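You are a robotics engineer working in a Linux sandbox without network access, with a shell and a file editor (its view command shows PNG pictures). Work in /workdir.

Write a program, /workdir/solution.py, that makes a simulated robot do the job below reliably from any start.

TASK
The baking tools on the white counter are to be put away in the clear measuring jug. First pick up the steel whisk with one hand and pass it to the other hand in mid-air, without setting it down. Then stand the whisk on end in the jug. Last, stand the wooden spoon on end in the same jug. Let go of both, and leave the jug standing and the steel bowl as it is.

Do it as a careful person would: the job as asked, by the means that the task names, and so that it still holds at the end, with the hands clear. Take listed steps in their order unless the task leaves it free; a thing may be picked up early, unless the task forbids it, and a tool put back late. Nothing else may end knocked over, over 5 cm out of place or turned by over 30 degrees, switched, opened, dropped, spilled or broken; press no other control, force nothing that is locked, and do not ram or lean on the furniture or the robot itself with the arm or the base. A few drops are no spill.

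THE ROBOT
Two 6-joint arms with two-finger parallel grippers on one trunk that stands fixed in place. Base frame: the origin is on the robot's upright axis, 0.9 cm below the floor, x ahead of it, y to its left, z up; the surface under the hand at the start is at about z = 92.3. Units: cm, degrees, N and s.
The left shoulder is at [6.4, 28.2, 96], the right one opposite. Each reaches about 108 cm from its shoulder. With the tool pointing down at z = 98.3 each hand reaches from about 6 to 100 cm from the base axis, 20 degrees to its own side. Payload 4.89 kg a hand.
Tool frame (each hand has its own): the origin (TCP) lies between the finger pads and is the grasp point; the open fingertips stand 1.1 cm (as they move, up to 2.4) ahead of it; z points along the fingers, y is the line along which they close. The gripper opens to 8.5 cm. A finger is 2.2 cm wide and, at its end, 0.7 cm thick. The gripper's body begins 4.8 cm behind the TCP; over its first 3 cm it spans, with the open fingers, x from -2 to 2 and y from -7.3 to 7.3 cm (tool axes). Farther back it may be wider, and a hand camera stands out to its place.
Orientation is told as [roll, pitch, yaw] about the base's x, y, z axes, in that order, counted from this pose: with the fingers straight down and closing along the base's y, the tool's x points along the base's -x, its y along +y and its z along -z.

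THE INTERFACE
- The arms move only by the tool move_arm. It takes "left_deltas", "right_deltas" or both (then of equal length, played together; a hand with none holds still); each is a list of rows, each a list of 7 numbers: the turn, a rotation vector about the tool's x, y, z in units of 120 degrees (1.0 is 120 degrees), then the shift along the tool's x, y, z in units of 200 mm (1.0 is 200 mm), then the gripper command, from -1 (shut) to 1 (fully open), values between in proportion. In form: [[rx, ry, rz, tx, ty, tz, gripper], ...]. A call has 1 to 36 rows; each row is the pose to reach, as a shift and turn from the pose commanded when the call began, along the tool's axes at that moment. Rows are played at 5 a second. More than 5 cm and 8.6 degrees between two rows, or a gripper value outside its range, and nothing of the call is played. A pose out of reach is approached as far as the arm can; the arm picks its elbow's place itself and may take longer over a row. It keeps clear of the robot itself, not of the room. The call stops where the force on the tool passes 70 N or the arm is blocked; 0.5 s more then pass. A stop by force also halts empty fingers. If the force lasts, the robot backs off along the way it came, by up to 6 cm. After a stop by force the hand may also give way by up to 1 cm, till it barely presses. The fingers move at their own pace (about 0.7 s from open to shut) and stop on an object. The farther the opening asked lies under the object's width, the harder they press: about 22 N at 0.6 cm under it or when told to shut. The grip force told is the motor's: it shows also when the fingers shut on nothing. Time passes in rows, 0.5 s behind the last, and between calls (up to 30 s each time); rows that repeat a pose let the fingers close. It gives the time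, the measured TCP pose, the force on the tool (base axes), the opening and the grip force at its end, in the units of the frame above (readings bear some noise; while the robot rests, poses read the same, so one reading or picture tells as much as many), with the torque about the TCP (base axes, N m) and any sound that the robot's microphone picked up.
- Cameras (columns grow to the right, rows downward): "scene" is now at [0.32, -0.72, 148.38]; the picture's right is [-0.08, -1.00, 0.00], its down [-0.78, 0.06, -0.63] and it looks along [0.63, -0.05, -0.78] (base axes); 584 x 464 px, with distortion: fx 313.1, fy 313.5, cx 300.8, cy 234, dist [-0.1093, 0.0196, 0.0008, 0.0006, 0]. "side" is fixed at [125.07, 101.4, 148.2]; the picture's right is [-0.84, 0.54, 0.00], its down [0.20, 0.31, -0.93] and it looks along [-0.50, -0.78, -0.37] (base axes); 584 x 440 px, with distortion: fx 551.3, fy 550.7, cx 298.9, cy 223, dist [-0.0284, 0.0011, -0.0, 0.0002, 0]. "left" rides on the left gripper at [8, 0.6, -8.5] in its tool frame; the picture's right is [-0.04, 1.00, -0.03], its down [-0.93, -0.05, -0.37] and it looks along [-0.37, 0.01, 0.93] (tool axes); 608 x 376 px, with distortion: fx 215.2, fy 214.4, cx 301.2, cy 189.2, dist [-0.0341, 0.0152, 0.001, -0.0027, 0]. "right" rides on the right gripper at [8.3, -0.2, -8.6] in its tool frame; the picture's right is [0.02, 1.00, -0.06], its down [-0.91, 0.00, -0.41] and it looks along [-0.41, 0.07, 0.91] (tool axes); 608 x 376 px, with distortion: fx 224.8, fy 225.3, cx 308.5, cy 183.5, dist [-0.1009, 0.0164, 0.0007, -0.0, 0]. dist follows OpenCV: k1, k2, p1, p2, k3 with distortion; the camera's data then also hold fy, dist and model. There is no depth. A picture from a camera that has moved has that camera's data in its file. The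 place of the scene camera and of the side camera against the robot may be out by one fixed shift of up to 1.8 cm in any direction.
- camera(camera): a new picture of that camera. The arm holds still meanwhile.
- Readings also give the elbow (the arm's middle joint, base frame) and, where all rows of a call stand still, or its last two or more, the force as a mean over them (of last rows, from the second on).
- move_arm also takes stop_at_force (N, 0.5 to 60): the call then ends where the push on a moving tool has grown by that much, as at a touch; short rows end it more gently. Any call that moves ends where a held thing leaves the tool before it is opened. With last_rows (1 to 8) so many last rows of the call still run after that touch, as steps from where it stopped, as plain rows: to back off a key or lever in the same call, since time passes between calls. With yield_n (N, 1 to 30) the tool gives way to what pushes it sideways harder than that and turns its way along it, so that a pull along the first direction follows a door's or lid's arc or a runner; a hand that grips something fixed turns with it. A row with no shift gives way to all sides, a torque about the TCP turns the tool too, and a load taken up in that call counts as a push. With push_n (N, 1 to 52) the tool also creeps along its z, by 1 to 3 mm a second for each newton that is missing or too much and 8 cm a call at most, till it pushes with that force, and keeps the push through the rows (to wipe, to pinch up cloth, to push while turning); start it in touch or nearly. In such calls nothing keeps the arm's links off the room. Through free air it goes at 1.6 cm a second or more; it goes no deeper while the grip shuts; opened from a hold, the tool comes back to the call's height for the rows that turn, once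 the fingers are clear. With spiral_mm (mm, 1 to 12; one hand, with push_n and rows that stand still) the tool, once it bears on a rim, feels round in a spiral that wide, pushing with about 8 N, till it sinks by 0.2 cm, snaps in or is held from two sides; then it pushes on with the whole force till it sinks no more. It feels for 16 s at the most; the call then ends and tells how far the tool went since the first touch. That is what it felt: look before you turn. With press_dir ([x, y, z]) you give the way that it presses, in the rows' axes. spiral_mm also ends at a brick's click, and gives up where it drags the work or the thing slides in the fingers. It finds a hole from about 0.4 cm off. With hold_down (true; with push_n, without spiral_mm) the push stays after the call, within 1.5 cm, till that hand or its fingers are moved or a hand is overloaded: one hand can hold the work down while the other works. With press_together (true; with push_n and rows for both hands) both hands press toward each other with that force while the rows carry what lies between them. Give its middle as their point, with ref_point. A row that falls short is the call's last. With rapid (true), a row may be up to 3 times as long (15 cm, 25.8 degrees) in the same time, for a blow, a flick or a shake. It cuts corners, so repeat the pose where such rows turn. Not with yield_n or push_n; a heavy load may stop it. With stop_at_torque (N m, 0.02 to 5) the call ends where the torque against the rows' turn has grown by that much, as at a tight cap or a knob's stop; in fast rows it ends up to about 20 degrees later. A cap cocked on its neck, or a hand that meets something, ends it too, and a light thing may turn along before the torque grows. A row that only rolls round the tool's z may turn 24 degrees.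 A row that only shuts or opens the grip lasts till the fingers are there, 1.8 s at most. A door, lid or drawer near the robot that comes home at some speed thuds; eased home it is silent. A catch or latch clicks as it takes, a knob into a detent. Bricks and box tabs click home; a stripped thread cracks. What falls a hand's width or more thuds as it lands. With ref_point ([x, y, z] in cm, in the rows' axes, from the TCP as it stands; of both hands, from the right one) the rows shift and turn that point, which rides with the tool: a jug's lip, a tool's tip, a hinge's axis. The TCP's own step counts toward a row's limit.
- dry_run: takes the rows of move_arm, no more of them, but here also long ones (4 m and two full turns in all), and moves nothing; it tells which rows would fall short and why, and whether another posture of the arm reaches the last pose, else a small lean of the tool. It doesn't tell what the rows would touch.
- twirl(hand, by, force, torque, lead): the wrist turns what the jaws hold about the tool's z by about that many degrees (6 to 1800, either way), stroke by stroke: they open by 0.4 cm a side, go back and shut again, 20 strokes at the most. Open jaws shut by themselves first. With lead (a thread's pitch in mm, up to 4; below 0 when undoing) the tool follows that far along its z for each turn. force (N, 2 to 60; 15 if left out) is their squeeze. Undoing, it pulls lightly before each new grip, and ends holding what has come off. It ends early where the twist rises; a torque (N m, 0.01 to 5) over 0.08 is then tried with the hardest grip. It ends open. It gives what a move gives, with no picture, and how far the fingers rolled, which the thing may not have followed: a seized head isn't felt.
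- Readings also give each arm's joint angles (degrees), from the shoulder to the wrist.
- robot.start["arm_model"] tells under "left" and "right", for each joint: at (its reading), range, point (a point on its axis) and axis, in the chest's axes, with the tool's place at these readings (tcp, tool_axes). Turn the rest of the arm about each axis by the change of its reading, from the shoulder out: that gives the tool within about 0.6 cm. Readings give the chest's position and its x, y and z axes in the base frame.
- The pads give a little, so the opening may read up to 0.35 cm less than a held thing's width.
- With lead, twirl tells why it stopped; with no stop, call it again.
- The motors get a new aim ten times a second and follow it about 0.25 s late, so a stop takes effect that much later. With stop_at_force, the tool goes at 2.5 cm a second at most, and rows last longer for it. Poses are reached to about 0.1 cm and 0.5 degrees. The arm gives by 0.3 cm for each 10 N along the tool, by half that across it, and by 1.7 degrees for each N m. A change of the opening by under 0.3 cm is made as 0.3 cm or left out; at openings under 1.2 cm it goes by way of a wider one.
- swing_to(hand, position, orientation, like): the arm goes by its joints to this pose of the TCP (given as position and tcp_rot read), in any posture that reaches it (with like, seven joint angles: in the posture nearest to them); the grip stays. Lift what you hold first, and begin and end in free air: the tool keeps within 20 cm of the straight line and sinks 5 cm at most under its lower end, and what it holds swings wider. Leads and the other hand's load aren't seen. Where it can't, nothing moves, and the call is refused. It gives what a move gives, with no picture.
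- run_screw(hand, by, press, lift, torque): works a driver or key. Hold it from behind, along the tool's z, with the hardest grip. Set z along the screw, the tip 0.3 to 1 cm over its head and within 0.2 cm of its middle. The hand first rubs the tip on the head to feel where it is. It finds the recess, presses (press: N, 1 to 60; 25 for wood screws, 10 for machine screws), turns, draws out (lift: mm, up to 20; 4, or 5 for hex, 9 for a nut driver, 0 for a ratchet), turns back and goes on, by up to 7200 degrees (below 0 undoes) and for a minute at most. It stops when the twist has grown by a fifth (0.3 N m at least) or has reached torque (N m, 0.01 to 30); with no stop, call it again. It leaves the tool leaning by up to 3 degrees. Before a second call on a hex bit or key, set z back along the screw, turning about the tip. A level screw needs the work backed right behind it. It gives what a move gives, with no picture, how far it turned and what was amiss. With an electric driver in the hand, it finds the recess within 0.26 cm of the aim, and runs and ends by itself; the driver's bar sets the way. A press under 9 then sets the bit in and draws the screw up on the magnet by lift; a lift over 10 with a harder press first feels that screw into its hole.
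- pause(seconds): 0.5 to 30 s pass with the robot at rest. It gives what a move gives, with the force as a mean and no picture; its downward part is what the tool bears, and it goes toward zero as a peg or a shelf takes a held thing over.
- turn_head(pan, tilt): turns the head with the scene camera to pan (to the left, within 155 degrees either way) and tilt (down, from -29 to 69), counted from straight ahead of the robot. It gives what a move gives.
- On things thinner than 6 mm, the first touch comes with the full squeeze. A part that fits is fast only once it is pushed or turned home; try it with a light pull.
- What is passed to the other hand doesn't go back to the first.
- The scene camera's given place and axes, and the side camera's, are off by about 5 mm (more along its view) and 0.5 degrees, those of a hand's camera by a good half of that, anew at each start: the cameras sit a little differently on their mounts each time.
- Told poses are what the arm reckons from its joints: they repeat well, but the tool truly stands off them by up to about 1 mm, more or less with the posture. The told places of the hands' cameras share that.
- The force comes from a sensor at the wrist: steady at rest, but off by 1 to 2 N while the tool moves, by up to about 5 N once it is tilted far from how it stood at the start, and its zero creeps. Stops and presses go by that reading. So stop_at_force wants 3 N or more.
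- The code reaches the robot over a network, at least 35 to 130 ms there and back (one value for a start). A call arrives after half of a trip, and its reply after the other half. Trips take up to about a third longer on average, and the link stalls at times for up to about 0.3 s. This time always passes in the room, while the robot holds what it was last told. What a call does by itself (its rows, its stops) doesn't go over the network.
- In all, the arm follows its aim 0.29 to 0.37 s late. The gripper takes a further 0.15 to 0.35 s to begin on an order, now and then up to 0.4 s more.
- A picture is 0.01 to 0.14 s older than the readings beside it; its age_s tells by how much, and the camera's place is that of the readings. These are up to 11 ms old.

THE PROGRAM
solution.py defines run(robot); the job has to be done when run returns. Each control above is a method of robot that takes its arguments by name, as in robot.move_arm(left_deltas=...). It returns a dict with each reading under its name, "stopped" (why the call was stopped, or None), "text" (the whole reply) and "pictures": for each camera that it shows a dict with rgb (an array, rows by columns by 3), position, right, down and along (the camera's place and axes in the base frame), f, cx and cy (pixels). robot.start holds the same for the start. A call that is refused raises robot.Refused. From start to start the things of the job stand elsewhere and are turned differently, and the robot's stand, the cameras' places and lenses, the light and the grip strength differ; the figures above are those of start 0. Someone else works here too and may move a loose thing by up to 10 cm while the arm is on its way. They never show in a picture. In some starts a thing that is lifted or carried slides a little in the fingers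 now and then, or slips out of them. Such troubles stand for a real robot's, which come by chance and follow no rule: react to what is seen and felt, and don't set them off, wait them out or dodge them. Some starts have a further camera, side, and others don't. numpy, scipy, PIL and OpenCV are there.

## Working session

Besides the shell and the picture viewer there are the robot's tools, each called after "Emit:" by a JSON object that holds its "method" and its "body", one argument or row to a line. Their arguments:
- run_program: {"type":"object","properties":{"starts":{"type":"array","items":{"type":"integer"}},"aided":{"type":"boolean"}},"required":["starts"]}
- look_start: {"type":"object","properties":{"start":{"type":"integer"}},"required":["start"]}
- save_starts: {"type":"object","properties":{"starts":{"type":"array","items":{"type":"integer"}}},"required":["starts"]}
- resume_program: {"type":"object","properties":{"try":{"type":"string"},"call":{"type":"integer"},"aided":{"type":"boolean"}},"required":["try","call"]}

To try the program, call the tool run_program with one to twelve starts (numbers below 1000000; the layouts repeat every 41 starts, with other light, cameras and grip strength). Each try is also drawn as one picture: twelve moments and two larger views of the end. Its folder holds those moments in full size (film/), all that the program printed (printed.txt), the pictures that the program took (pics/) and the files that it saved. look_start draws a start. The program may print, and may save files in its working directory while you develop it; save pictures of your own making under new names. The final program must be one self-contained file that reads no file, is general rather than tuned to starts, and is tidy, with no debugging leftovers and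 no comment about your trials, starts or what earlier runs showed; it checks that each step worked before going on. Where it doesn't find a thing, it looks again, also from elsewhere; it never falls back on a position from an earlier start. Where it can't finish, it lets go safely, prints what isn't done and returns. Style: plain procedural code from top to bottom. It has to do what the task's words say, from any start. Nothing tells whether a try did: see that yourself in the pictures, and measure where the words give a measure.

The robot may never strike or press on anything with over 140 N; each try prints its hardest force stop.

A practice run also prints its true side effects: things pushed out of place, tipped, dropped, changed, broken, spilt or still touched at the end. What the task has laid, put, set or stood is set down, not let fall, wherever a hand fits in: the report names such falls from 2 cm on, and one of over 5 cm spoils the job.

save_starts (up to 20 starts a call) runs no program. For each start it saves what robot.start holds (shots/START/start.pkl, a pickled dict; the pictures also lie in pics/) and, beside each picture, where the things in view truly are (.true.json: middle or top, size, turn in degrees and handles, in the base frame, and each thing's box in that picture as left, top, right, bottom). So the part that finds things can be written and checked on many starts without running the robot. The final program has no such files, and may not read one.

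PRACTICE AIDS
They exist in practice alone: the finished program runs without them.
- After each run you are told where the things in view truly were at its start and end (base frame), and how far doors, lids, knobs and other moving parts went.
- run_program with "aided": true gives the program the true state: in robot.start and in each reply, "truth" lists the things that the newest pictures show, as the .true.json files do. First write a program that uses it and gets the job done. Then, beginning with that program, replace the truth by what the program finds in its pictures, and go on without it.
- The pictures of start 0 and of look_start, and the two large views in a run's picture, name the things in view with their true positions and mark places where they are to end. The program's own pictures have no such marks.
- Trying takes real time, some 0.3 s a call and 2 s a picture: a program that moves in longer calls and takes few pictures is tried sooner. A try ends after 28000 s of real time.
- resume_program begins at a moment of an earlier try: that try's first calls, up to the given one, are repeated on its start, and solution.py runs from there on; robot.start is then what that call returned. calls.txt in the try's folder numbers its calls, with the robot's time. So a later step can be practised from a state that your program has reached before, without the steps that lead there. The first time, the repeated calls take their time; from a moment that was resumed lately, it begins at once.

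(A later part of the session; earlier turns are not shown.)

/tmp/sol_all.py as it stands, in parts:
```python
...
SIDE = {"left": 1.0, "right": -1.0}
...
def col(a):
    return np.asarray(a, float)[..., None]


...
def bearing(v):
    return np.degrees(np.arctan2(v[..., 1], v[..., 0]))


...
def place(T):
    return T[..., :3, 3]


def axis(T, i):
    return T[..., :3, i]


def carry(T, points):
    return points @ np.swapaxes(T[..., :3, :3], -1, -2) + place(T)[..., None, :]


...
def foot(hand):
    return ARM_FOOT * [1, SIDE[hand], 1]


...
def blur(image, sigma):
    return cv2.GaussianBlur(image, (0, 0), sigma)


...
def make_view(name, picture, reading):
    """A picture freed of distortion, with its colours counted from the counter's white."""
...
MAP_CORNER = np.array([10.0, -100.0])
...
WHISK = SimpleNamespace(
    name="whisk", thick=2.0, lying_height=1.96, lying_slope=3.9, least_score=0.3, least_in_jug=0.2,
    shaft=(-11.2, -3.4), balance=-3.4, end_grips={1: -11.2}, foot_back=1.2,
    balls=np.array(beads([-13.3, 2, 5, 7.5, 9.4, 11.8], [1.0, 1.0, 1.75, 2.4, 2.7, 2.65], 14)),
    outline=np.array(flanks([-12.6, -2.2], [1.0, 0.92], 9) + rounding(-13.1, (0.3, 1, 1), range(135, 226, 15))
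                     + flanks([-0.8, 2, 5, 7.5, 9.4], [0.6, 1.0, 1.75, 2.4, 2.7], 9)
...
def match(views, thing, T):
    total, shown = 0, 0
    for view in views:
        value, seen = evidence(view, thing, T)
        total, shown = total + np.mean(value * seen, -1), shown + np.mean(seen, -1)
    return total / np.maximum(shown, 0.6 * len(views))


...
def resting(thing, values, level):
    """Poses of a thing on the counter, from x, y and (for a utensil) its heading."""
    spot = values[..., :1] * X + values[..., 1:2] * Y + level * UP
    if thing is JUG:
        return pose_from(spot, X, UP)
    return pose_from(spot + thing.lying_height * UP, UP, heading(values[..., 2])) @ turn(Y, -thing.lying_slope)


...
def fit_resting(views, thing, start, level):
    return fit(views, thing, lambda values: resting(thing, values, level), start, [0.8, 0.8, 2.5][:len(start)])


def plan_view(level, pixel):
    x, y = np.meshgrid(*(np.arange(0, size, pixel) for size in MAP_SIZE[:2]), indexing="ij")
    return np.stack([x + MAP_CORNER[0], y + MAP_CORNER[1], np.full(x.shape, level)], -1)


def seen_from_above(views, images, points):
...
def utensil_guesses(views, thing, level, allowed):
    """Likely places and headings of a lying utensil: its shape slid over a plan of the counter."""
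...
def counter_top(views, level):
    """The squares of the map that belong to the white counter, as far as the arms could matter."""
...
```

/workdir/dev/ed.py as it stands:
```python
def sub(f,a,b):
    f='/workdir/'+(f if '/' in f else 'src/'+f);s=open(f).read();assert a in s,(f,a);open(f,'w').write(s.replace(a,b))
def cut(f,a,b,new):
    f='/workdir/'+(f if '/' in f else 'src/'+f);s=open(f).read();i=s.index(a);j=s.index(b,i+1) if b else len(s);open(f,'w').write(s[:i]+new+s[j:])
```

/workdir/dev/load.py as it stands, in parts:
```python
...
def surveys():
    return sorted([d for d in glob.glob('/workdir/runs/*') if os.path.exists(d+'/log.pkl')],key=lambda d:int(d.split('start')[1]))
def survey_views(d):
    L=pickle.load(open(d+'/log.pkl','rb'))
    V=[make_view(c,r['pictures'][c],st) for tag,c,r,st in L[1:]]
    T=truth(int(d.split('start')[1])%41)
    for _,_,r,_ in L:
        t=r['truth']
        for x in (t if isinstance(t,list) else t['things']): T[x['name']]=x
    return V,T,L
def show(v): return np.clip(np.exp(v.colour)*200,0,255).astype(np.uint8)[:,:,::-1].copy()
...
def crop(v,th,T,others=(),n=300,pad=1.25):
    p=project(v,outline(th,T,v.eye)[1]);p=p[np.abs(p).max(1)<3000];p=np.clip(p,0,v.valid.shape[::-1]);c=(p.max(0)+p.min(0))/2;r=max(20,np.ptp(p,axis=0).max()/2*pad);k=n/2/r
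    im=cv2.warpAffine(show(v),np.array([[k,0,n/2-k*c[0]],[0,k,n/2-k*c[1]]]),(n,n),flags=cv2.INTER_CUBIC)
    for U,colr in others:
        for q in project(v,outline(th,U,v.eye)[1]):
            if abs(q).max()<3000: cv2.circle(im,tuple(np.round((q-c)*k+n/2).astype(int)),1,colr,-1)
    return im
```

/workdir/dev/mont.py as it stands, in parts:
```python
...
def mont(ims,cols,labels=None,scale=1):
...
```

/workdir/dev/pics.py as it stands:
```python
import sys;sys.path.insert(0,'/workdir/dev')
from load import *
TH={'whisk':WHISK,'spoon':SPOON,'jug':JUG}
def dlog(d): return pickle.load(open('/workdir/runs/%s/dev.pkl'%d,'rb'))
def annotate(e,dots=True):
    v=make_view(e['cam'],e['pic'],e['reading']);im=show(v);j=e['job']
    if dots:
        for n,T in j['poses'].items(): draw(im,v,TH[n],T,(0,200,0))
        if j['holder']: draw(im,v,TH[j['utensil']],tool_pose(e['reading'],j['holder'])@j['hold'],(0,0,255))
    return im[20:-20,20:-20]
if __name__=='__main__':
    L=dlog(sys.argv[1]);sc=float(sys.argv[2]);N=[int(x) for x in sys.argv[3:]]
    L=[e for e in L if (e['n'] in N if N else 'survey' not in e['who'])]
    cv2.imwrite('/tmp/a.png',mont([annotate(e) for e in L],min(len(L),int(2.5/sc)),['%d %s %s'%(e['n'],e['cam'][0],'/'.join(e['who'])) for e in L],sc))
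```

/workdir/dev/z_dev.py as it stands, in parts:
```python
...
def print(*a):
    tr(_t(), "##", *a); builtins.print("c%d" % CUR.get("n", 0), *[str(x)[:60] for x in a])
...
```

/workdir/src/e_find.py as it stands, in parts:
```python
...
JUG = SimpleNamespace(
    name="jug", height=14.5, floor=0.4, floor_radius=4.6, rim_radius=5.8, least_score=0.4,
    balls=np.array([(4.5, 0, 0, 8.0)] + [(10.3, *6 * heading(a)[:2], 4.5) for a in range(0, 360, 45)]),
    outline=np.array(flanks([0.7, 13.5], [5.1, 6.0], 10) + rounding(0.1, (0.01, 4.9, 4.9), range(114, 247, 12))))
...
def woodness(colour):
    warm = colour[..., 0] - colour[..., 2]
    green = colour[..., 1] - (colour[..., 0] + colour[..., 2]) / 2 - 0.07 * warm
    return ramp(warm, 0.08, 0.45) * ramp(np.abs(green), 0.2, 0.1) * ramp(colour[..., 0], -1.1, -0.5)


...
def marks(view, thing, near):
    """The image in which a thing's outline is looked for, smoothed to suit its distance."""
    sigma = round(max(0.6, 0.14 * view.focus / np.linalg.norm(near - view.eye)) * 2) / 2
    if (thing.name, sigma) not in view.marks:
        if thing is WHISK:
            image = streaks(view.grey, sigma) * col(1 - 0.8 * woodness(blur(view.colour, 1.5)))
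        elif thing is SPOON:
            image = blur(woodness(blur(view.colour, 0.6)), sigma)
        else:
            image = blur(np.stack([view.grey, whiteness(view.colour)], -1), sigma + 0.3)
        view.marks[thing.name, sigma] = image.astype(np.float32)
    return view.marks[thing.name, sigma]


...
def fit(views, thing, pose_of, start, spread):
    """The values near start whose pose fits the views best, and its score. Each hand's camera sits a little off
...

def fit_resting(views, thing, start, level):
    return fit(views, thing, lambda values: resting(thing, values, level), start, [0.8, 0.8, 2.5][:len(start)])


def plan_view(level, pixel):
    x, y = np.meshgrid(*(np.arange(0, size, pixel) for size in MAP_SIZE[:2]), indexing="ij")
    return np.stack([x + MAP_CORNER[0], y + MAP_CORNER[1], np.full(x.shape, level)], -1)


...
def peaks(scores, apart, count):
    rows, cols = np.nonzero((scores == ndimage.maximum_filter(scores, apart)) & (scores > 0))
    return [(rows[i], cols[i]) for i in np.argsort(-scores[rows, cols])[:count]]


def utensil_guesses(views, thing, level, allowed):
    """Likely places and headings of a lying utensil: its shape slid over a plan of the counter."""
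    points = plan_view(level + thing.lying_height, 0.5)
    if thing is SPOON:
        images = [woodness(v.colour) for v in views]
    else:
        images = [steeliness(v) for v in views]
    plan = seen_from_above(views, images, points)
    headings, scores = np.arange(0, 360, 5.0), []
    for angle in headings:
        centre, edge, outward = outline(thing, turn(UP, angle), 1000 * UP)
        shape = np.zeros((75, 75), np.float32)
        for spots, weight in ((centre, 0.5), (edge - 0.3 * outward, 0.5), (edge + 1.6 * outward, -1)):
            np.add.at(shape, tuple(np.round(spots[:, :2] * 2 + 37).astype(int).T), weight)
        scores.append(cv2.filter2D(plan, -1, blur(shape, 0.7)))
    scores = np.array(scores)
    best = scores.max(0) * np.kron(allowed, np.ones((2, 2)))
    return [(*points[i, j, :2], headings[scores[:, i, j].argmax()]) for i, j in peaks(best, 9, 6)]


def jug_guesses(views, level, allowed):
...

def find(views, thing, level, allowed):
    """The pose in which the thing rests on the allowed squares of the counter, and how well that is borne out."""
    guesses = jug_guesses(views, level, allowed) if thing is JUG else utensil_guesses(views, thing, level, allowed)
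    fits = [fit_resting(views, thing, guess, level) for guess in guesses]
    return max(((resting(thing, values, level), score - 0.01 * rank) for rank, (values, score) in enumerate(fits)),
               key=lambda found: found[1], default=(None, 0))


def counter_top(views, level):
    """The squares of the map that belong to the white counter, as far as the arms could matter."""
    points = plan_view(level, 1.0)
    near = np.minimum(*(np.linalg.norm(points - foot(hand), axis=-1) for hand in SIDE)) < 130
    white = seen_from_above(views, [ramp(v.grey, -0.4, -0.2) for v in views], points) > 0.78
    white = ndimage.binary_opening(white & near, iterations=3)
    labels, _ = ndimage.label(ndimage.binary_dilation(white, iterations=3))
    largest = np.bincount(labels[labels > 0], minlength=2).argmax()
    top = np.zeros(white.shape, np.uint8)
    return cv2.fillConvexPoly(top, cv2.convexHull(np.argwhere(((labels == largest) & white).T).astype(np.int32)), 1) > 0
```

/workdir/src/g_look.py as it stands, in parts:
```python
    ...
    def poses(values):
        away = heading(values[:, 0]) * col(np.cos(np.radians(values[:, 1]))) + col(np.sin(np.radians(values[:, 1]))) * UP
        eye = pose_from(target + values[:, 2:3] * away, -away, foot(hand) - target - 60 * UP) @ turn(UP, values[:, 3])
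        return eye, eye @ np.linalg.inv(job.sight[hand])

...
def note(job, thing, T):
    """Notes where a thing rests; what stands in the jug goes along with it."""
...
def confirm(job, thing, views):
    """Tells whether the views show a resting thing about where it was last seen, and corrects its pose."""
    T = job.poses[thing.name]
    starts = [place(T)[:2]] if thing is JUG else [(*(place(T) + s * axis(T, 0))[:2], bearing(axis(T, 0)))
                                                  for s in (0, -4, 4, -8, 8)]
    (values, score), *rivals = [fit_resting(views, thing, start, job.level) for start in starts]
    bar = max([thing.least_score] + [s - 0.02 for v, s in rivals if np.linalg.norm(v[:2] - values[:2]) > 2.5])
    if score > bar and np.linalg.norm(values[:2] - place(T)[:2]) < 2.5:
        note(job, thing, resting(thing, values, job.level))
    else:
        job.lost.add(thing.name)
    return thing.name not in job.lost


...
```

Emit:
{"method": "run_program", "body": {
  "starts": [23,31,35,37,40,1,2,7,16,21,30,33],
  "aided": true
}}

```text
start 23: the program ran to its end; ended at 654 s after 512 calls; force stops 0; side effects: none; picture: runs/011_start23/film.png
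truly, at the start (base frame, cm): whisk middle [78.6, 39.6, 93.1], turned -56.0 degrees; jug top [71.8, 76.4, 90.8], turned -19.0 degrees; wooden spoon middle [59.8, 60.0, 91.2], turned -175.0 degrees; gingerbread ornament middle [57.2, 35.4, 98.5], turned -41.0 degrees; measuring jug middle [73.2, 75.9, 97.7], turned -19.0 degrees; top peninsula drawer middle [49.3, 65.1, 76.1], slid to 0.0 (shut 0.0, open 38.0)
truly, at the end (base frame, cm): whisk middle [78.6, 39.6, 93.1], turned -56.0 degrees; jug top [71.8, 76.4, 90.8], turned -19.0 degrees; wooden spoon middle [59.8, 60.0, 91.2], turned -175.0 degrees; gingerbread ornament middle [57.2, 35.4, 98.5], turned -41.0 degrees
truly, parts that move: top peninsula drawer slides from 0 (shut) to 380 (open) mm: 0 at the start, 0 to 0 on the way, 0 at the end
c68 Trouble: the whisk is not to be seen
c102 Trouble: the whisk is not to be seen
c136 Trouble: the whisk is not to be seen
c170 Trouble: the whisk is not to be seen
c204 Trouble: the whisk is not to be seen
c238 Trouble: the whisk is not to be seen
c272 Trouble: the whisk is not to be seen
c306 Trouble: the whisk is not to be seen
c340 Trouble: the whisk is not to be seen
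c374 Trouble: the whisk is not to be seen
c408 Trouble: the whisk is not to be seen
c442 Trouble: the whisk is not to be seen
c476 Trouble: the whisk is not to be seen
c510 Trouble: the whisk is not to be seen
c512 Not done: the whisk does not stand in the jug.
c512 Not done: the spoon does not stand in the jug.

start 31: the program ran to its end; ended at 215 s after 105 calls; force stops 0; side effects: none; picture: runs/011_start31/film.png
truly, at the start (base frame, cm): whisk middle [68.6, -6.8, 93.5], turned -92.0 degrees; jug top [98.5, 13.7, 91.2], turned 162.0 degrees; wooden spoon middle [82.3, -24.6, 91.6], turned 25.0 degrees
truly, at the end (base frame, cm): whisk middle [96.6, 16.0, 103.9], turned -59.0 degrees; jug top [98.5, 13.7, 91.2], turned 163.0 degrees; wooden spoon middle [99.7, 9.2, 104.6], turned 68.0 degrees
truly, parts that move: top peninsula drawer slides from 0 (shut) to 380 (open) mm: 0 at the start, 0 to 0 on the way, 0 at the end
c105 Done: the whisk stands in the jug.
c105 Done: the spoon stands in the jug.

start 35: the program did not end by itself; ended at 118 s after 66 calls; force stops 0; side effects: whisk is still touched; picture: runs/011_start35/film.png
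truly, at the start (base frame, cm): whisk middle [58.1, -12.1, 93.4], turned -139.0 degrees; jug top [85.7, 22.4, 91.2], turned -39.0 degrees; wooden spoon middle [76.7, -22.0, 91.5], turned -128.0 degrees
truly, at the end (base frame, cm): whisk middle [86.6, 25.3, 104.4], turned -104.0 degrees; jug top [85.7, 22.4, 91.2], turned -39.0 degrees; wooden spoon middle [76.7, -22.0, 91.5], turned -128.0 degrees; measuring jug middle [86.9, 21.4, 98.0], turned -39.0 degrees; gold measuring spoon middle [102.5, 29.7, 92.1], turned 89.0 degrees; baby bottle middle [109.8, 23.6, 100.0], turned 100.0 degrees; gold measuring spoon middle [110.0, 34.1, 92.3], turned 62.0 degrees; gold measuring spoon middle [108.6, 37.7, 91.9], turned 50.0 degrees; baby bottle middle [117.3, 26.1, 98.9], turned -60.0 degrees; baby bottle middle [115.0, 18.6, 98.6], turned 150.0 degrees; gold measuring spoon middle [115.8, 36.6, 91.8], turned 58.0 degrees; baby bottle middle [122.4, 31.9, 99.4], turned -160.0 degrees; baby bottle middle [124.9, 23.4, 99.2], turned -110.0 degrees; dishwasher program dial middle [106.2, 44.6, 79.3], turned to 0.0 degrees (shut 0.0, open 240.0); drying tray middle [123.0, 18.7, 91.4], turned -47.0 degrees
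truly, parts that move: top peninsula drawer slides from 0 (shut) to 380 (open) mm: 0 at the start, 0 to 0 on the way, 0 at the end; dishwasher program dial turns from 0 (shut) to 240 (open) degrees: 0 at the start, 0 to 0 on the way, 0 at the end

start 37: the program ran to its end; ended at 281 s after 135 calls; force stops 0; side effects: none; picture: runs/011_start37/film.png
truly, at the start (base frame, cm): whisk middle [63.6, 6.7, 94.7], turned 53.0 degrees; jug top [94.1, 14.2, 92.4], turned 73.0 degrees; wooden spoon middle [66.0, -16.5, 92.8], turned -132.0 degrees; steel mixing bowl middle [98.4, -28.2, 98.3], turned -8.0 degrees
truly, at the end (base frame, cm): whisk middle [90.8, 12.6, 104.7], turned 35.0 degrees; jug top [94.1, 14.2, 92.4], turned 73.0 degrees; wooden spoon middle [98.3, 12.8, 105.6], turned 15.0 degrees
truly, parts that move: top peninsula drawer slides from 0 (shut) to 380 (open) mm: 0 at the start, 0 to 0 on the way, 0 at the end; middle peninsula drawer slides from 0 (shut) to 380 (open) mm: 0 at the start, 0 to 0 on the way, 0 at the end
c98 Trouble: the spoon slipped out of the fingers
c135 Done: the whisk stands in the jug.
c135 Done: the spoon stands in the jug.

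start 40: the program ran to its end; ended at 240 s after 115 calls; force stops 0; side effects: none; picture: runs/011_start40/film.png
truly, at the start (base frame, cm): whisk middle [56.3, -11.6, 93.8], turned 25.0 degrees; jug top [85.4, 7.6, 91.5], turned 6.0 degrees; wooden spoon middle [61.2, -28.2, 91.9], turned -162.0 degrees; lid middle [77.2, -13.3, 100.7], turned 36.0 degrees; spice jar middle [77.2, -13.3, 96.2], turned 36.0 degrees
truly, at the end (base frame, cm): whisk middle [83.7, 3.5, 104.0], turned 71.0 degrees; jug top [84.7, 6.7, 91.5], turned 11.0 degrees; wooden spoon middle [82.1, 10.4, 104.8], turned 89.0 degrees
truly, parts that move: top peninsula drawer slides from 0 (shut) to 380 (open) mm: 0 at the start, 0 to 0 on the way, 0 at the end
c115 Done: the whisk stands in the jug.
c115 Done: the spoon stands in the jug.

start 1: the program ran to its end; ended at 237 s after 116 calls; force stops 0; side effects: none; picture: runs/011_start1/film.png
truly, at the start (base frame, cm): whisk middle [55.7, -11.1, 95.0], turned 43.0 degrees; jug top [103.5, 7.8, 92.7], turned 130.0 degrees; wooden spoon middle [77.7, -20.2, 93.1], turned 19.0 degrees; snowflake ornament middle [80.9, 4.6, 99.9], turned 104.0 degrees
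truly, at the end (base frame, cm): whisk middle [100.0, 8.2, 105.2], turned -20.0 degrees; jug top [103.5, 7.8, 92.7], turned 130.0 degrees; wooden spoon middle [100.0, 11.4, 107.0], turned -14.0 degrees
truly, parts that move: top peninsula drawer slides from 0 (shut) to 380 (open) mm: 0 at the start, 0 to 0 on the way, 0 at the end
c116 Done: the whisk stands in the jug.
c116 Done: the spoon stands in the jug.

start 2: the program ran to its end; ended at 465 s after 232 calls; force stops 0; side effects: none; picture: runs/011_start2/film.png
truly, at the start (base frame, cm): whisk middle [81.4, -1.1, 94.2], turned 31.0 degrees; jug top [96.3, 18.6, 91.9], turned 49.0 degrees; wooden spoon middle [103.0, -6.5, 92.3], turned 91.0 degrees; candy-striped tree ornament middle [70.7, 12.9, 100.3], turned 169.0 degrees
truly, at the end (base frame, cm): whisk middle [94.4, 21.2, 104.6], turned -69.0 degrees; jug top [96.3, 18.6, 91.9], turned 48.0 degrees; wooden spoon middle [96.9, 14.2, 105.1], turned 67.0 degrees
truly, parts that move: top peninsula drawer slides from 0 (shut) to 380 (open) mm: 0 at the start, 0 to 0 on the way, 0 at the end; middle peninsula drawer slides from 0 (shut) to 380 (open) mm: 32.1 at the start, 32.1 to 32.1 on the way, 32.1 at the end
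c87 Trouble: the spoon slipped out of the fingers
c139 Trouble: the fingers missed the spoon
c159 Trouble: the spoon slipped out of the fingers
c188 Trouble: the spoon slipped out of the fingers
c232 Done: the whisk stands in the jug.
c232 Done: the spoon stands in the jug.

start 7: the program ran to its end; ended at 231 s after 117 calls; force stops 0; side effects: none; picture: runs/011_start7/film.png
truly, at the start (base frame, cm): whisk middle [57.1, -2.5, 93.7], turned 81.0 degrees; jug top [77.9, 16.1, 91.4], turned 3.0 degrees; wooden spoon middle [59.8, -28.9, 91.8], turned -165.0 degrees; measuring jug middle [79.4, 16.2, 98.3], turned 3.0 degrees; can of soup middle [73.4, -2.8, 96.5], turned -114.0 degrees; tumbler middle [62.3, -45.4, 95.6], turned -21.0 degrees
truly, at the end (base frame, cm): whisk middle [74.2, 15.1, 103.5], turned 20.0 degrees; jug top [78.0, 16.1, 91.4], turned 3.0 degrees; wooden spoon middle [82.1, 14.1, 104.6], turned 8.0 degrees; tumbler middle [62.3, -45.4, 95.6], turned -21.0 degrees
truly, parts that move: top peninsula drawer slides from 0 (shut) to 380 (open) mm: 0 at the start, 0 to 0 on the way, 0 at the end
c117 Done: the whisk stands in the jug.
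c117 Done: the spoon stands in the jug.

start 16: the program ran to its end; ended at 762 s after 512 calls; force stops 0; side effects: none; picture: runs/011_start16/film.png
truly, at the start (base frame, cm): whisk middle [91.5, -23.7, 93.1], turned 40.0 degrees; jug top [79.9, 26.2, 90.9], turned 90.0 degrees; wooden spoon middle [96.4, 4.2, 91.2], turned -127.0 degrees; pasta box middle [70.8, 9.3, 100.0], turned 86.0 degrees; can of soup middle [72.7, -7.4, 96.0], turned -131.0 degrees; measuring jug middle [79.9, 27.6, 97.7], turned 90.0 degrees
truly, at the end (base frame, cm): whisk middle [91.5, -23.7, 93.1], turned 40.0 degrees; jug top [79.9, 26.2, 90.9], turned 90.0 degrees; wooden spoon middle [96.4, 4.2, 91.2], turned -127.0 degrees
c68 Trouble: the whisk is not to be seen
c102 Trouble: the whisk is not to be seen
c136 Trouble: the whisk is not to be seen
c170 Trouble: the whisk is not to be seen
c204 Trouble: the whisk is not to be seen
c238 Trouble: the whisk is not to be seen
c272 Trouble: the whisk is not to be seen
c306 Trouble: the whisk is not to be seen
c340 Trouble: the whisk is not to be seen
c374 Trouble: the whisk is not to be seen
c408 Trouble: the whisk is not to be seen
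c442 Trouble: the whisk is not to be seen
c476 Trouble: the whisk is not to be seen
c510 Trouble: the whisk is not to be seen
c512 Not done: the whisk does not stand in the jug.
c512 Not done: the spoon does not stand in the jug.

start 21: the program ran to its end; ended at 507 s after 210 calls; force stops 0; side effects: none; picture: runs/011_start21/film.png
truly, at the start (base frame, cm): whisk middle [47.6, 35.0, 94.6], turned -19.0 degrees; jug top [51.7, 87.0, 92.4], turned -131.0 degrees; wooden spoon middle [43.5, 57.3, 92.8], turned 154.0 degrees; mild mustard bottle middle [73.1, 53.0, 101.2], turned -91.0 degrees; measuring jug middle [50.8, 85.8, 99.2], turned -131.0 degrees
truly, at the end (base frame, cm): whisk middle [50.2, 86.3, 104.4], turned -20.0 degrees; jug top [53.8, 84.5, 92.4], turned -150.0 degrees; wooden spoon middle [57.7, 81.8, 105.9], turned -176.0 degrees; mild mustard bottle middle [73.1, 53.0, 101.2], turned -91.0 degrees; measuring jug middle [52.6, 83.7, 99.2], turned -150.0 degrees
truly, parts that move: top peninsula drawer slides from 0 (shut) to 380 (open) mm: 0 at the start, 0 to 0 on the way, 0 at the end; middle peninsula drawer slides from 0 (shut) to 380 (open) mm: 0 at the start, 0 to 0 on the way, 0 at the end
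c100 Trouble: the spoon does not come to rest over the jug
c120 Trouble: the spoon did not come down on the jug's floor
c144 Trouble: the spoon did not come down on the jug's floor
c182 Trouble: the spoon did not come down on the jug's floor
c210 Done: the whisk stands in the jug.
c210 Done: the spoon stands in the jug.

start 30: the program ran to its end; ended at 234 s after 115 calls; force stops 0; side effects: none; picture: runs/011_start30/film.png
truly, at the start (base frame, cm): whisk middle [59.4, 2.5, 94.7], turned 51.0 degrees; jug top [103.2, 15.8, 92.5], turned 49.0 degrees; wooden spoon middle [73.3, -3.3, 92.8], turned -120.0 degrees
truly, at the end (base frame, cm): whisk middle [99.7, 16.0, 104.9], turned -15.0 degrees; jug top [103.2, 15.8, 92.5], turned 49.0 degrees; wooden spoon middle [99.8, 19.0, 105.8], turned -16.0 degrees
truly, parts that move: top peninsula drawer slides from 0 (shut) to 380 (open) mm: 0 at the start, 0 to 0 on the way, 0 at the end
c115 Done: the whisk stands in the jug.
c115 Done: the spoon stands in the jug.

start 33: the program ran to its end; ended at 431 s after 197 calls; force stops 0; side effects: none; picture: runs/011_start33/film.png
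truly, at the start (base frame, cm): whisk middle [50.7, -12.5, 93.8], turned 74.0 degrees; jug top [104.8, 19.0, 91.6], turned -20.0 degrees; wooden spoon middle [86.2, 1.8, 92.0], turned 54.0 degrees; tomato ketchup bottle flip lid middle [70.3, 10.2, 111.2], turned to -0.0 degrees (shut 0.0, open 150.0); tomato ketchup bottle middle [70.3, 10.2, 101.0], turned 81.0 degrees
truly, at the end (base frame, cm): whisk middle [104.9, 21.8, 104.2], turned -85.0 degrees; jug top [104.9, 18.8, 91.6], turned -21.0 degrees; wooden spoon middle [100.5, 17.1, 104.7], turned -126.0 degrees; tomato ketchup bottle flip lid middle [70.3, 10.2, 111.2], turned to -0.0 degrees (shut 0.0, open 150.0)
truly, parts that move: tomato ketchup bottle flip lid turns from 0 (shut) to 150 (open) degrees: -0 at the start, -0 to -0 on the way, -0 at the end; top peninsula drawer slides from 0 (shut) to 380 (open) mm: 0 at the start, 0 to 0 on the way, 0 at the end; middle peninsula drawer slides from 0 (shut) to 380 (open) mm: 0 at the start, 0 to 0 on the way, 0 at the end
c59 Trouble: the whisk slipped out of the fingers
c119 Trouble: the spoon slipped out of the fingers
c149 Trouble: the spoon slipped out of the fingers
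c197 Done: the whisk stands in the jug.
c197 Done: the spoon stands in the jug.
```

```bash
cd /workdir && cat > /tmp/t.py <<'E'
import sys;sys.path.insert(0,'/workdir/dev')
from pics import *
I=[];N=[]
for d in ('011_start23','011_start16'):
    L=dlog(d)[:32];pickle.dump(L,open('/workdir/runs/%s/dev.pkl'%d,'wb'));L=L[:16];V=[make_view(e['cam'],e['pic'],e['reading']) for e in L]
    t=[e['truth']['whisk'] for e in L if 'whisk' in e['truth']][0];a=t['yaw']+1.8;c=np.array(t['handles'][0])+8*hd(a);lev=pickle.load(open('/workdir/runs/%s/job.pkl'%d,'rb'))['level']
    T=resting(WHISK,np.array([c[0],c[1],a]),lev);print(d,lev,t['foot_top_z'],c,a,fit_resting(V,WHISK,[c[0],c[1],a],lev),np.array([float(match([v],WHISK,T)) for v in V]))
    top=counter_top(V,lev);print(np.array(utensil_guesses(V,WHISK,lev,top)),top[tuple((c[:2]-MAP_CORNER).astype(int))])
    for i in (10,12,14,13,15): I.append(crop(V[i],WHISK,T,n=300));N.append('%s %d%s'%(d[9:],i,V[i].name[0]))
    P=plan_view(lev,1.0);im=np.clip(np.exp(seen_from_above(V,[v.grey for v in V],P))*200,0,255).astype(np.uint8);im=cv2.cvtColor(im,cv2.COLOR_GRAY2BGR);im[top,0]//=2
    I+=[cv2.resize(im[::-1,::-1],(300,177))]+[cv2.resize(show(V[i]),(300,196)) for i in (6,14,7,15)];N+=['top','6l','14l','7r','15r']
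cv2.imwrite('/tmp/a.png',mont(I,5,N))
E
OMP_NUM_THREADS=1 python3 /tmp/t.py; rm -rf runs/011_start23/pics runs/011_start16/pics
```

```text
011_start23 90.5499999999994 [90.4, 95.7] [78.58 39.61 91.8 ] -54.2 (array([ 77.88,  39.62, -55.34]), 0.43046978416099735) [0.29 0.39 0.37 0.37 0.21 0.21 0.22 0.18 0.14 0.25 0.23 0.26 0.22 0.26 0.28 0.31]
[[113.5 115.5 270. ]
 [ 32.  110.  280. ]
 [ 77.   39.5 120. ]
 [113.  102.5  90. ]
 [ 69.5  50.5 305. ]
 [ 83.  119.  265. ]] True
011_start16 90.39999999999941 [90.5, 95.8] [ 91.46 -23.67  91.9 ] 41.8 (array([ 91.45, -24.51,  43.18]), 0.4057154360580512) [0.03 0.2  0.11 0.2  0.18 0.18 0.21 0.18 0.16 0.05 0.24 0.11 0.18 0.16 0.24 0.17]
[[ 90.5 -23.  225. ]
 [ 94.5  54.5 240. ]
 [112.  -53.  230. ]
 [115.   91.5  55. ]
 [119.  -44.   50. ]
 [122.5 -39.   55. ]] True
```

View /tmp/a.png

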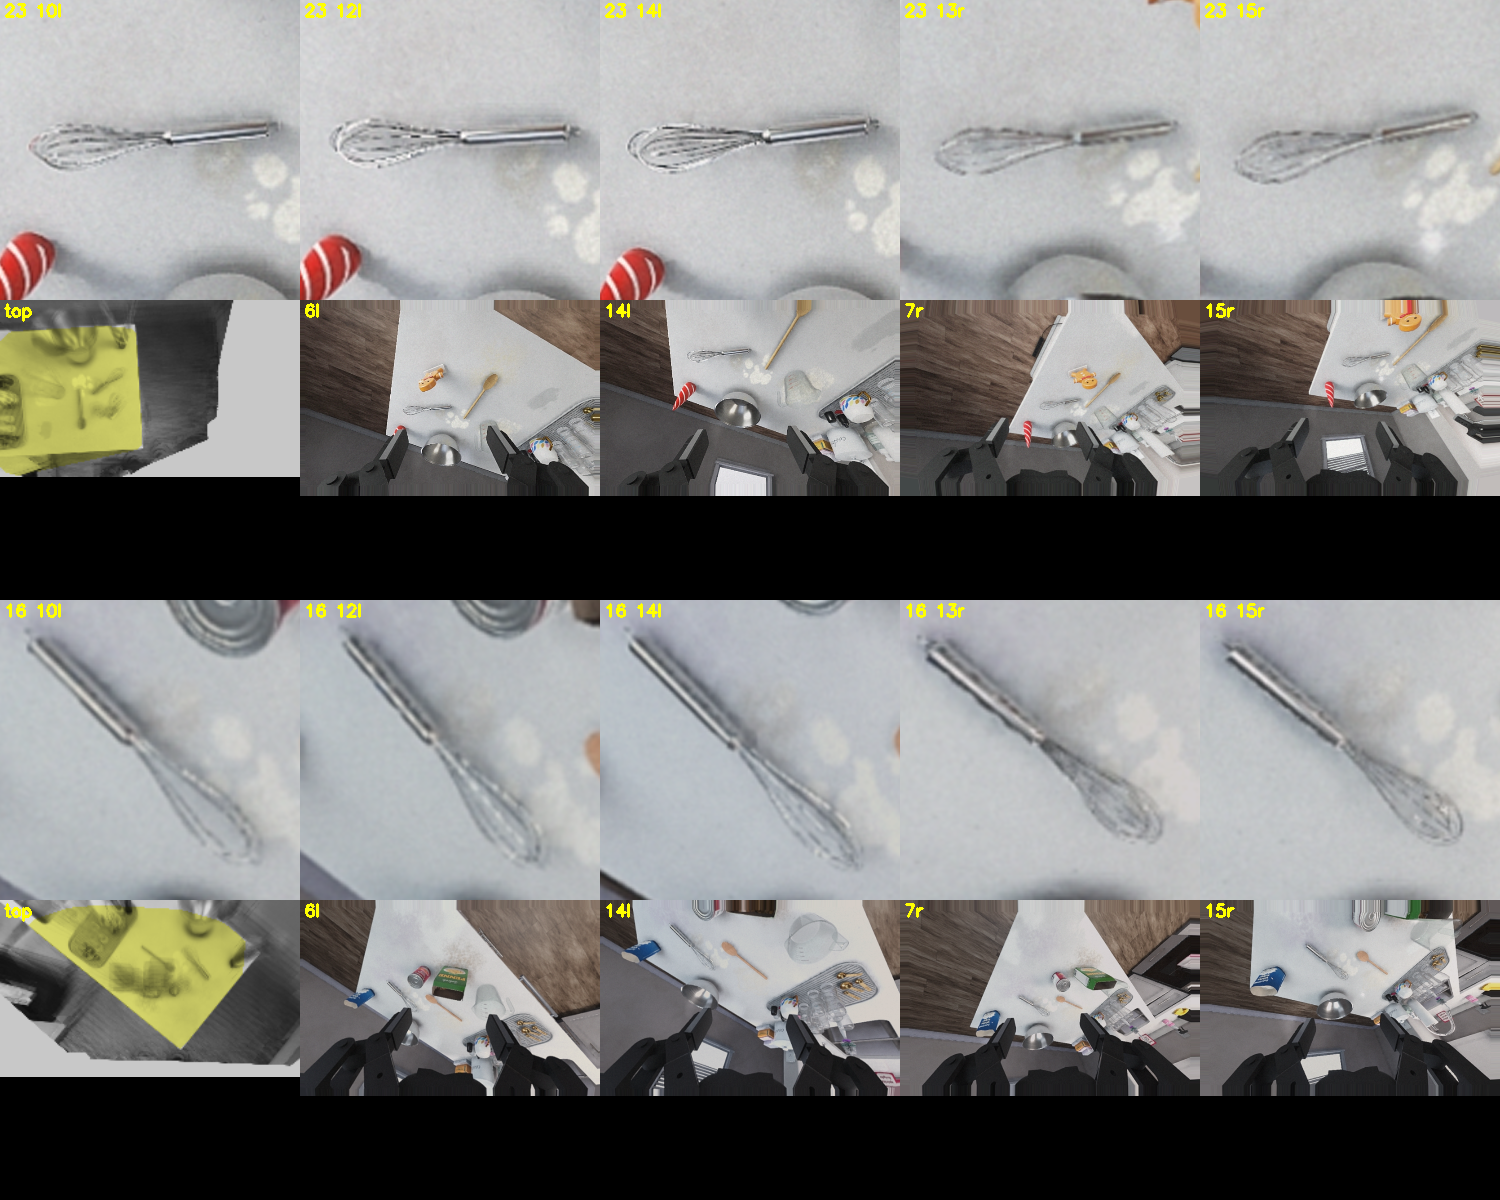

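```bash
cd /workdir && PYTHONPATH=dev python3 - <<'E'
from ed import *
sub('e_find.py','''    return [(*points[i, j, :2], headings[scores[:, i, j].argmax()]) for i, j in peaks(best, 9, 6)]''',
'''    return [(*points[i, j, :2], headings[scores[:, i, j].argmax()] + flip) for i, j in peaks(best, 9, 8) for flip in (0, 180)]''')
cut('e_find.py','def find(','def counter_top','''def fits_along(views, thing, T, level):
    """Fits from a resting pose and, as a utensil looks much the same when slid along itself, from such poses."""
    if thing is JUG:
        return [fit_resting(views, thing, place(T)[:2], level)]
    return [fit_resting(views, thing, (*(place(T) + s * axis(T, 0))[:2], bearing(axis(T, 0))), level)
            for s in (0, -3.5, 3.5, -7, 7)]


def find(views, thing, level, allowed):
    """The pose in which the thing rests on the allowed squares of the counter, and how well that is borne out."""
    guesses = jug_guesses(views, level, allowed) if thing is JUG else utensil_guesses(views, thing, level, allowed)
    fits = [fit_resting(views, thing, guess, level) for guess in guesses]
    if fits:
        likeliest = np.argmax([score - 0.004 * rank for rank, (_, score) in enumerate(fits)])
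        fits = fits_along(views, thing, fits[likeliest][0], level)
    for view in views:
        view.marks.clear()
    return max(fits, key=lambda found: found[1], default=(None, 0))


''')
cut('e_find.py','def fit_resting(','def plan_view','''def fit_resting(views, thing, start, level):
    values, score = fit(views, thing, lambda values: resting(thing, values, level), start, [0.8, 0.8, 2.5][:len(start)])
    return resting(thing, values, level), score


''')
cut('g_look.py','''    T = job.poses[thing.name]
    starts''','''    else:
        job.lost.add''','''    (T, score), *rivals = fits_along(views, thing, job.poses[thing.name], job.level)
    bar = max([thing.least_score] + [s - 0.02 for rival, s in rivals if np.linalg.norm(place(rival - T)) > 2.5])
    if score > bar and np.linalg.norm(place(T - job.poses[thing.name])) < 2.5:
        note(job, thing, T)
''')
sub('e_find.py','''col(1 - 0.8 * woodness(blur(view.colour, 1.5)))''','''col(1 - 0.8 * cv2.dilate(woodness(blur(view.colour, 1.5)), None))''')
E
cat > dev/evalfind.py <<'E'
import sys,time;sys.path.insert(0,'/workdir/dev')
from pics import *
from multiprocessing import Pool
cv2.setNumThreads(1)
def all_surveys(): return surveys()+sorted(os.path.dirname(f) for f in glob.glob('/workdir/runs/*/dev.pkl'))
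def load_survey(d):
    if os.path.exists(d+'/log.pkl'):
        V,T,L=survey_views(d);return [v for v in V if v.name!='scene'],T
    L=pickle.load(open(d+'/dev.pkl','rb'))[:16];T={}
    for e in L: T.update(e['truth'])
    return [make_view(e['cam'],e['pic'],e['reading']) for e in L],T
def lying(th,T,z):
    if th is JUG: return resting(JUG,np.array(T['jug']['top'][:2]),z)
    t=T['whisk' if th is WHISK else 'wooden spoon'];a=t['yaw']+(1.8 if th is WHISK else 0);c=np.array(t['handles'][0])+hd(a)*(8 if th is WHISK else 6)
    return resting(th,np.array([c[0],c[1],a]),z)
def one(d):
    V,T=load_survey(d);z=T['whisk']['foot_top_z'][0];sq=plan_view(z,1.0)
    top=counter_top(V,z)&(np.minimum(*(np.linalg.norm(sq-foot(h),axis=-1) for h in SIDE))<116);o='%-6s'%d[14:].replace('_start','/')[1:];t=time.time()
    for th in [TH[n] for n in os.environ.get('TH','whisk spoon jug').split()]:
        U=lying(th,T,z);F,s=find(V,th,z,top);e=np.linalg.norm(carry(F,th.balls[:,:3])-carry(U,th.balls[:,:3]),axis=1).max()
        _,b=find(V,th,z,top&(np.linalg.norm(sq-place(U),axis=-1)>(25 if th is not JUG else 12)))
        o+=' %s%.2f(%.2f)%s'%(th.name[0],s,b,' ERR%.1f'%e if e>1.5 else '')
    return o.replace('0.','.')
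if __name__=='__main__':
    D=[d for d in all_surveys() if len(sys.argv)<2 or any(d.endswith(a) or a+'_' in d for a in sys.argv[1:])]
    with Pool(2) as p: R=p.map(one,D,1)
    for i in range(0,len(R),4): print(' | '.join(R[i:i+4]))
E
time OMP_NUM_THREADS=1 python3 dev/evalfind.py
```

```text
Still running in the background as job /tmp/bash_jobs.1000/65c8f0dfc5d0 (pid 8867).
```

```bash
cd /workdir && awk '/plan spoon/{p=1} p' runs/011_start21/trace.txt | grep -v "look_from\|  fit \|park" | cut -c1-165 | head -64
```

```text
[135 c73 cpu19] plan spoon left end 1 slant None [-11.6 1.6 0.4 0.5] cost 2.7
[148 c75 cpu19] l grip_lying/travel 18 [53.7 51.5 107.1] F [0.3 0.1 0.1] w 8.47 8.51 
 fit spoon [43. 57. 154.1] 0.75
 fit spoon [46.1 55.5 154.] 0.52
 fit spoon [42.7 57.1 154.] 0.73
 fit spoon [50.1 53.5 153.9] 0.35
 fit spoon [36. 59.9 154.] 0.00
[148 c76 cpu19] confirm True spoon at [43. 57. 93.4] dir [-0.9 0.4 0.] errH [0.3 0.4 0.8] errC [0.3 0.5 0.6]
[150 c77 cpu19] l grip_lying/glide 6 [53.6 51.9 101.] F [0.7 -0.2 0.3] w 4.22 8.51 
[154 c79 cpu19] l grip_lying/glide 5 [53.5 51.9 95.8] F [0.2 0.1 0.3] w 4.22 8.51 
[157 c80 cpu19] l grip_lying/glide 16 [53.4 51.9 94.2] F [0.5 -0.7 0.9] w 4.22 8.51 row 15 : 
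[158 c81 cpu19] l grip_lying/glide 3 [53.4 52. 94.5] F [0.4 -0.5 -0.4] w 4.22 8.51 
[161 c83 cpu19] l grip_lying/set_grip 5 [53.4 52. 94.5] F [0.2 -0.6 -0.7] w 1.79 8.51 
[162 c84 cpu19] l grip_lying/glide 3 [53.4 52. 94.4] F [0.5 -0.3 -0.3] w 1.79 8.51 
[165 c85 cpu19] l grip_lying/set_grip 5 [53.4 52. 94.4] F [0.3 -0.6 -0.6] w 1.25 8.51 
[167 c86 cpu19] l put_away/glide 7 [53.4 51.9 102.5] F [0.5 -0.3 -0.9] w 1.25 8.51 
 search aim_at_jug [-39.7 -0.1 -3.1 70.9 3.8 0.2] 2.02
[173 c87 cpu20] l aim_at_jug/travel 23 [58.9 82.1 135.4] F [-1.2 -1. 0.1] w 1.25 8.51 
[178 c90 cpu20] hold before spoon at [55.3 83.2 124.4] dir [-0.3 0. -0.9] errH [0.3 -0. 0.8] errC [0.3 0. 0.8]
 fit spoon [-0.1 1.7 -0.1 2.2] 0.42
 fit spoon [0.1 1.9 -0.2 13.3] 0.46
[178 c90 cpu20] hold after None spoon at [55.9 84.8 124.2] dir [-0.3 0. -0.9] errH [0.2 -0. -1.] errC [0.2 0. -1.]
 fit jug [52.7 84.6] 0.57
[178 c90 cpu20] confirm True jug at [52.7 84.6 92.7] err [1. -2.1 0.7]
 fit whisk [188.2 3.2 3.1 92. 4.6] 0.42
[178 c90 cpu21] in_jug True whisk at [49.5 83.6 105.3] dir [0.6 -0.1 -0.8] errH [0.6 -0.9 -1.7] errC [0.6 -1.9 -2.7]
 search aim_at_jug [34.3 -0.1 2.3 132.2 3.7 0.3] 1.19
[187 c92 cpu21] l aim_at_jug/travel 5 [60.4 84. 135.5] F [-2.1 -1.1 0.] w 1.25 8.51 
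[192 c95 cpu21] hold before spoon at [57.3 86.8 124.4] dir [-0.3 -0. -1.] errH [0.2 -0. -1.] errC [0.2 0.1 -1.]
 fit spoon [0. 0. 0. 0.] 0.00
 fit spoon [2. -1.5 -11.2 -20.] 0.00
[192 c95 cpu21] hold after None spoon at [57.3 86.8 124.4] dir [-0.3 -0. -1.] errH [0.2 -0. -1.] errC [0.2 0.1 -1.]
 fit jug [52.6 85.1] 0.50
[192 c95 cpu21] confirm True jug at [52.6 85.1 92.7] err [0.9 -1.6 0.7]
 fit whisk [-148.8 2.5 -2.2 89.3 4.2] 0.32
[192 c95 cpu22] in_jug True whisk at [49.6 83.5 105.8] dir [0.3 0.4 -0.9] errH [-2.4 0. -6.4] errC [-1.7 -1. -3.1]
 search aim_at_jug [-17. -0. -3.2 79.9 3.9 0.1] 2.11
[201 c97 cpu22] l aim_at_jug/travel 4 [60.7 82.9 135.5] F [-1.9 -0.7 -0.4] w 1.25 8.51 
[206 c100 cpu22] hold before spoon at [57. 84.2 124.3] dir [-0.3 -0.1 -0.9] errH [0.2 -0. -1.] errC [0.3 0.1 -1.1]
 fit spoon [0.7 0.2 -1.6 0.1] 0.38
 fit spoon [0.6 0.9 0.4 0.8] 0.39
[206 c100 cpu23] hold after None spoon at [56.8 84.6 123.6] dir [-0.3 -0.1 -0.9] errH [0.9 -0. -1.3] errC [0.9 0. -1.6]
 fit jug [50.7 84.8] 0.59
[206 c100 cpu23] confirm True jug at [50.7 84.8 92.7] err [-1. -1.9 0.7]
 fit whisk [-200. 2.7 1. 8.8 5.5] 0.42
[206 c100 cpu23] in_jug True whisk at [46.7 86. 105.4] dir [0.5 -0.3 -0.8] errH [-1.5 -0.9 1.4] errC [-1.3 0.6 -0.1]
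[206 c100 cpu23] ## Trouble: the spoon does not come to rest over the jug
 search aim_at_jug [31.7 -0.9 2.7 130.8 4. 0.2] 2.22
[214 c102 cpu24] l aim_at_jug/travel 5 [57.9 83.1 136.2] F [-1.9 -0.8 -0.1] w 1.25 8.51 
[220 c105 cpu24] hold before spoon at [54.9 86.7 124.5] dir [-0.3 0. -1.] errH [0.9 0. -1.3] errC [0.9 0.1 -1.6]
 fit spoon [0. 0. 0. 0.] 0.00
 fit spoon [5.2 1.2 -34.9 -12.4] 0.49
[220 c105 cpu24] hold after None spoon at [56.6 97. 124.8] dir [-0.1 0.6 -0.8] errH [6.1 1.2 -5.8] errC [7.3 1.9 -9.3]
 fit jug [52.5 84.8] 0.53
[220 c105 cpu24] confirm True jug at [52.5 84.8 92.7] err [0.8 -1.9 0.7]
 fit whisk [197.2 2.8 1.2 -90.5 4.5] 0.42
[220 c105 cpu24] in_jug True whisk at [49.2 83.6 105.7] dir [0.5 0.1 -0.8] errH [-0.5 0.4 3.6] errC [-0.5 1.4 3.]
 search aim_at_jug [170.5 -0.4 -3. -123.1 3.9 0.2] 2.31
[229 c107 cpu25] l aim_at_jug/travel 12 [44. 78. 140.5] F [-0.5 -1. -0.1] w 1.25 8.51 
[236 c111 cpu25] hold before spoon at [47.7 85. 124.4] dir [0.3 0.2 -0.9] errH [6.1 1.2 -5.8] errC [7.3 1.9 -9.4]
 fit spoon [0. 0. 0.1 0.1] 0.10
 fit spoon [-6.4 -1.5 36.8 4.9] 0.39
[236 c111 cpu25] hold after None spoon at [48. 75.5 130.1] dir [0.4 -0.4 -0.8] errH [-0.2 0.1 -0.9] errC [-0.2 0.2 -0.9]
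 fit jug [50.6 84.9] 0.69
```

```bash
cd /workdir && grep "survey level" runs/011_start21/trace.txt; awk '/plan spoon/{p=1} p' runs/011_start21/trace.txt | grep "search look_from" | head -3; OMP_NUM_THREADS=1 python3 dev/pics.py 011_start21 0.8 89 90 94 95 104 105; awk '/c111 /{p=1} p' runs/011_start21/trace.txt | grep -E "stand_in_jug/glide|##|confirm.*jug|lay_down|plan spoon" | cut -c1-140
```

```text
[32 c34 cpu12] survey level 92.75
 search look_from [-78.4 13.6 54.8 -74.7] 3.55
 search look_from [-81.1 20.6 54.5 -88.6] 4.08
 search look_from [-105. 21.2 53.4 63.2] 4.20
[236 c111 cpu25] confirm True jug at [50.6 84.9 92.7] err [-1.1 -1.8 0.7]
[252 c117 cpu27] confirm True jug at [52.2 84.9 92.7] err [0.5 -1.8 0.7]
[259 c119 cpu27] l stand_in_jug/glide 11 [59. 85.1 127.] F [-1.6 -1. -0.6] w 1.25 8.51 row 6 : 
[261 c120 cpu27] l stand_in_jug/glide 7 [59.7 85.1 135.2] F [-2. -1. -1.] w 1.25 8.51 
[261 c120 cpu27] ## Trouble: the spoon did not come down on the jug's floor
[286 c127 cpu29] confirm True jug at [50.9 84.9 92.7] err [-0.8 -1.8 0.7]
[312 c134 cpu30] confirm True jug at [52.5 85.1 92.7] err [0.8 -1.6 0.7]
[326 c139 cpu32] confirm True jug at [52.6 84.9 92.7] err [0.9 -1.8 0.7]
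[335 c141 cpu32] l stand_in_jug/glide 10 [59.3 85.4 119.7] F [-1.8 -0.8 -0.7] w 1.25 8.51 
[339 c142 cpu32] l stand_in_jug/glide 24 [59.3 85.4 117.4] F [-2.1 -1.1 0.7] w 1.25 8.51 row 14 : 
[339 c143 cpu32] confirm False jug at [52.6 84.9 92.7] err [0.9 -1.8 0.7]
[342 c144 cpu32] l stand_in_jug/glide 12 [60.3 85.2 135.1] F [-1.7 -0.9 -1.2] w 1.25 8.51 
[342 c144 cpu32] ## Trouble: the spoon did not come down on the jug's floor
 search lay_down [58.3 43. 139.8 -19.1] 2.50
[351 c146 cpu33] l lay_down/travel 13 [66.9 52.8 123.5] F [0.1 -1.1 0.6] w 1.25 8.51 
[354 c147 cpu33] l lay_down/travel 12 [66.6 35.4 100.7] F [0.9 -1.2 0.] w 1.25 8.51 
[359 c148 cpu33] l lay_down/glide 23 [66.7 35.5 94.5] F [1. -1.8 1.1] w 1.25 8.51 row 19 : 
[381 c160 cpu38] plan spoon left end 1 slant None [-13. 3.6 0.3 0.6] cost 2.2
[419 c177 cpu39] confirm True jug at [52.4 85. 92.7] err [0.7 -1.7 0.7]
[428 c179 cpu40] l stand_in_jug/glide 10 [60.3 84.1 121.3] F [-2. -1. 0.] w 1.29 8.51 
[432 c180 cpu40] l stand_in_jug/glide 24 [60.2 84.1 118.8] F [-1.8 -1. 0.7] w 1.25 8.51 row 15 : 
[432 c181 cpu40] confirm False jug at [52.4 85. 92.7] err [0.6 -1.5 0.7]
[435 c182 cpu40] l stand_in_jug/glide 12 [60.8 83.9 136.6] F [-1.9 -1.4 -1.] w 1.25 8.51 
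[435 c182 cpu40] ## Trouble: the spoon did not come down on the jug's floor
[454 c191 cpu41] confirm True jug at [52.4 84.6 92.7] err [0.6 -1.9 0.7]
[468 c196 cpu42] confirm True jug at [52.8 84.6 92.7] err [1. -1.9 0.7]
[477 c198 cpu43] l stand_in_jug/glide 10 [59.6 81.1 121.6] F [-1.3 -0.8 0.3] w 1.25 8.51 
[480 c199 cpu43] l stand_in_jug/glide 24 [59.6 81.1 119.1] F [-1.6 -1.1 0.8] w 1.25 8.51 row 14 : 
[480 c200 cpu43] confirm True jug at [53.8 83.2 92.7] err [1.2 -2.6 0.7]
[483 c201 cpu43] l stand_in_jug/glide 9 [61.5 78.7 118.9] F [-2.6 -0.6 -1.] w 1.25 8.51 
[497 c208 cpu44] confirm True jug at [54.2 83.3 92.7] err [0.4 -1.2 0.7]
[507 c210 cpu45] ## Done: the whisk stands in the jug.
[507 c210 cpu45] ## Done: the spoon stands in the jug.
```

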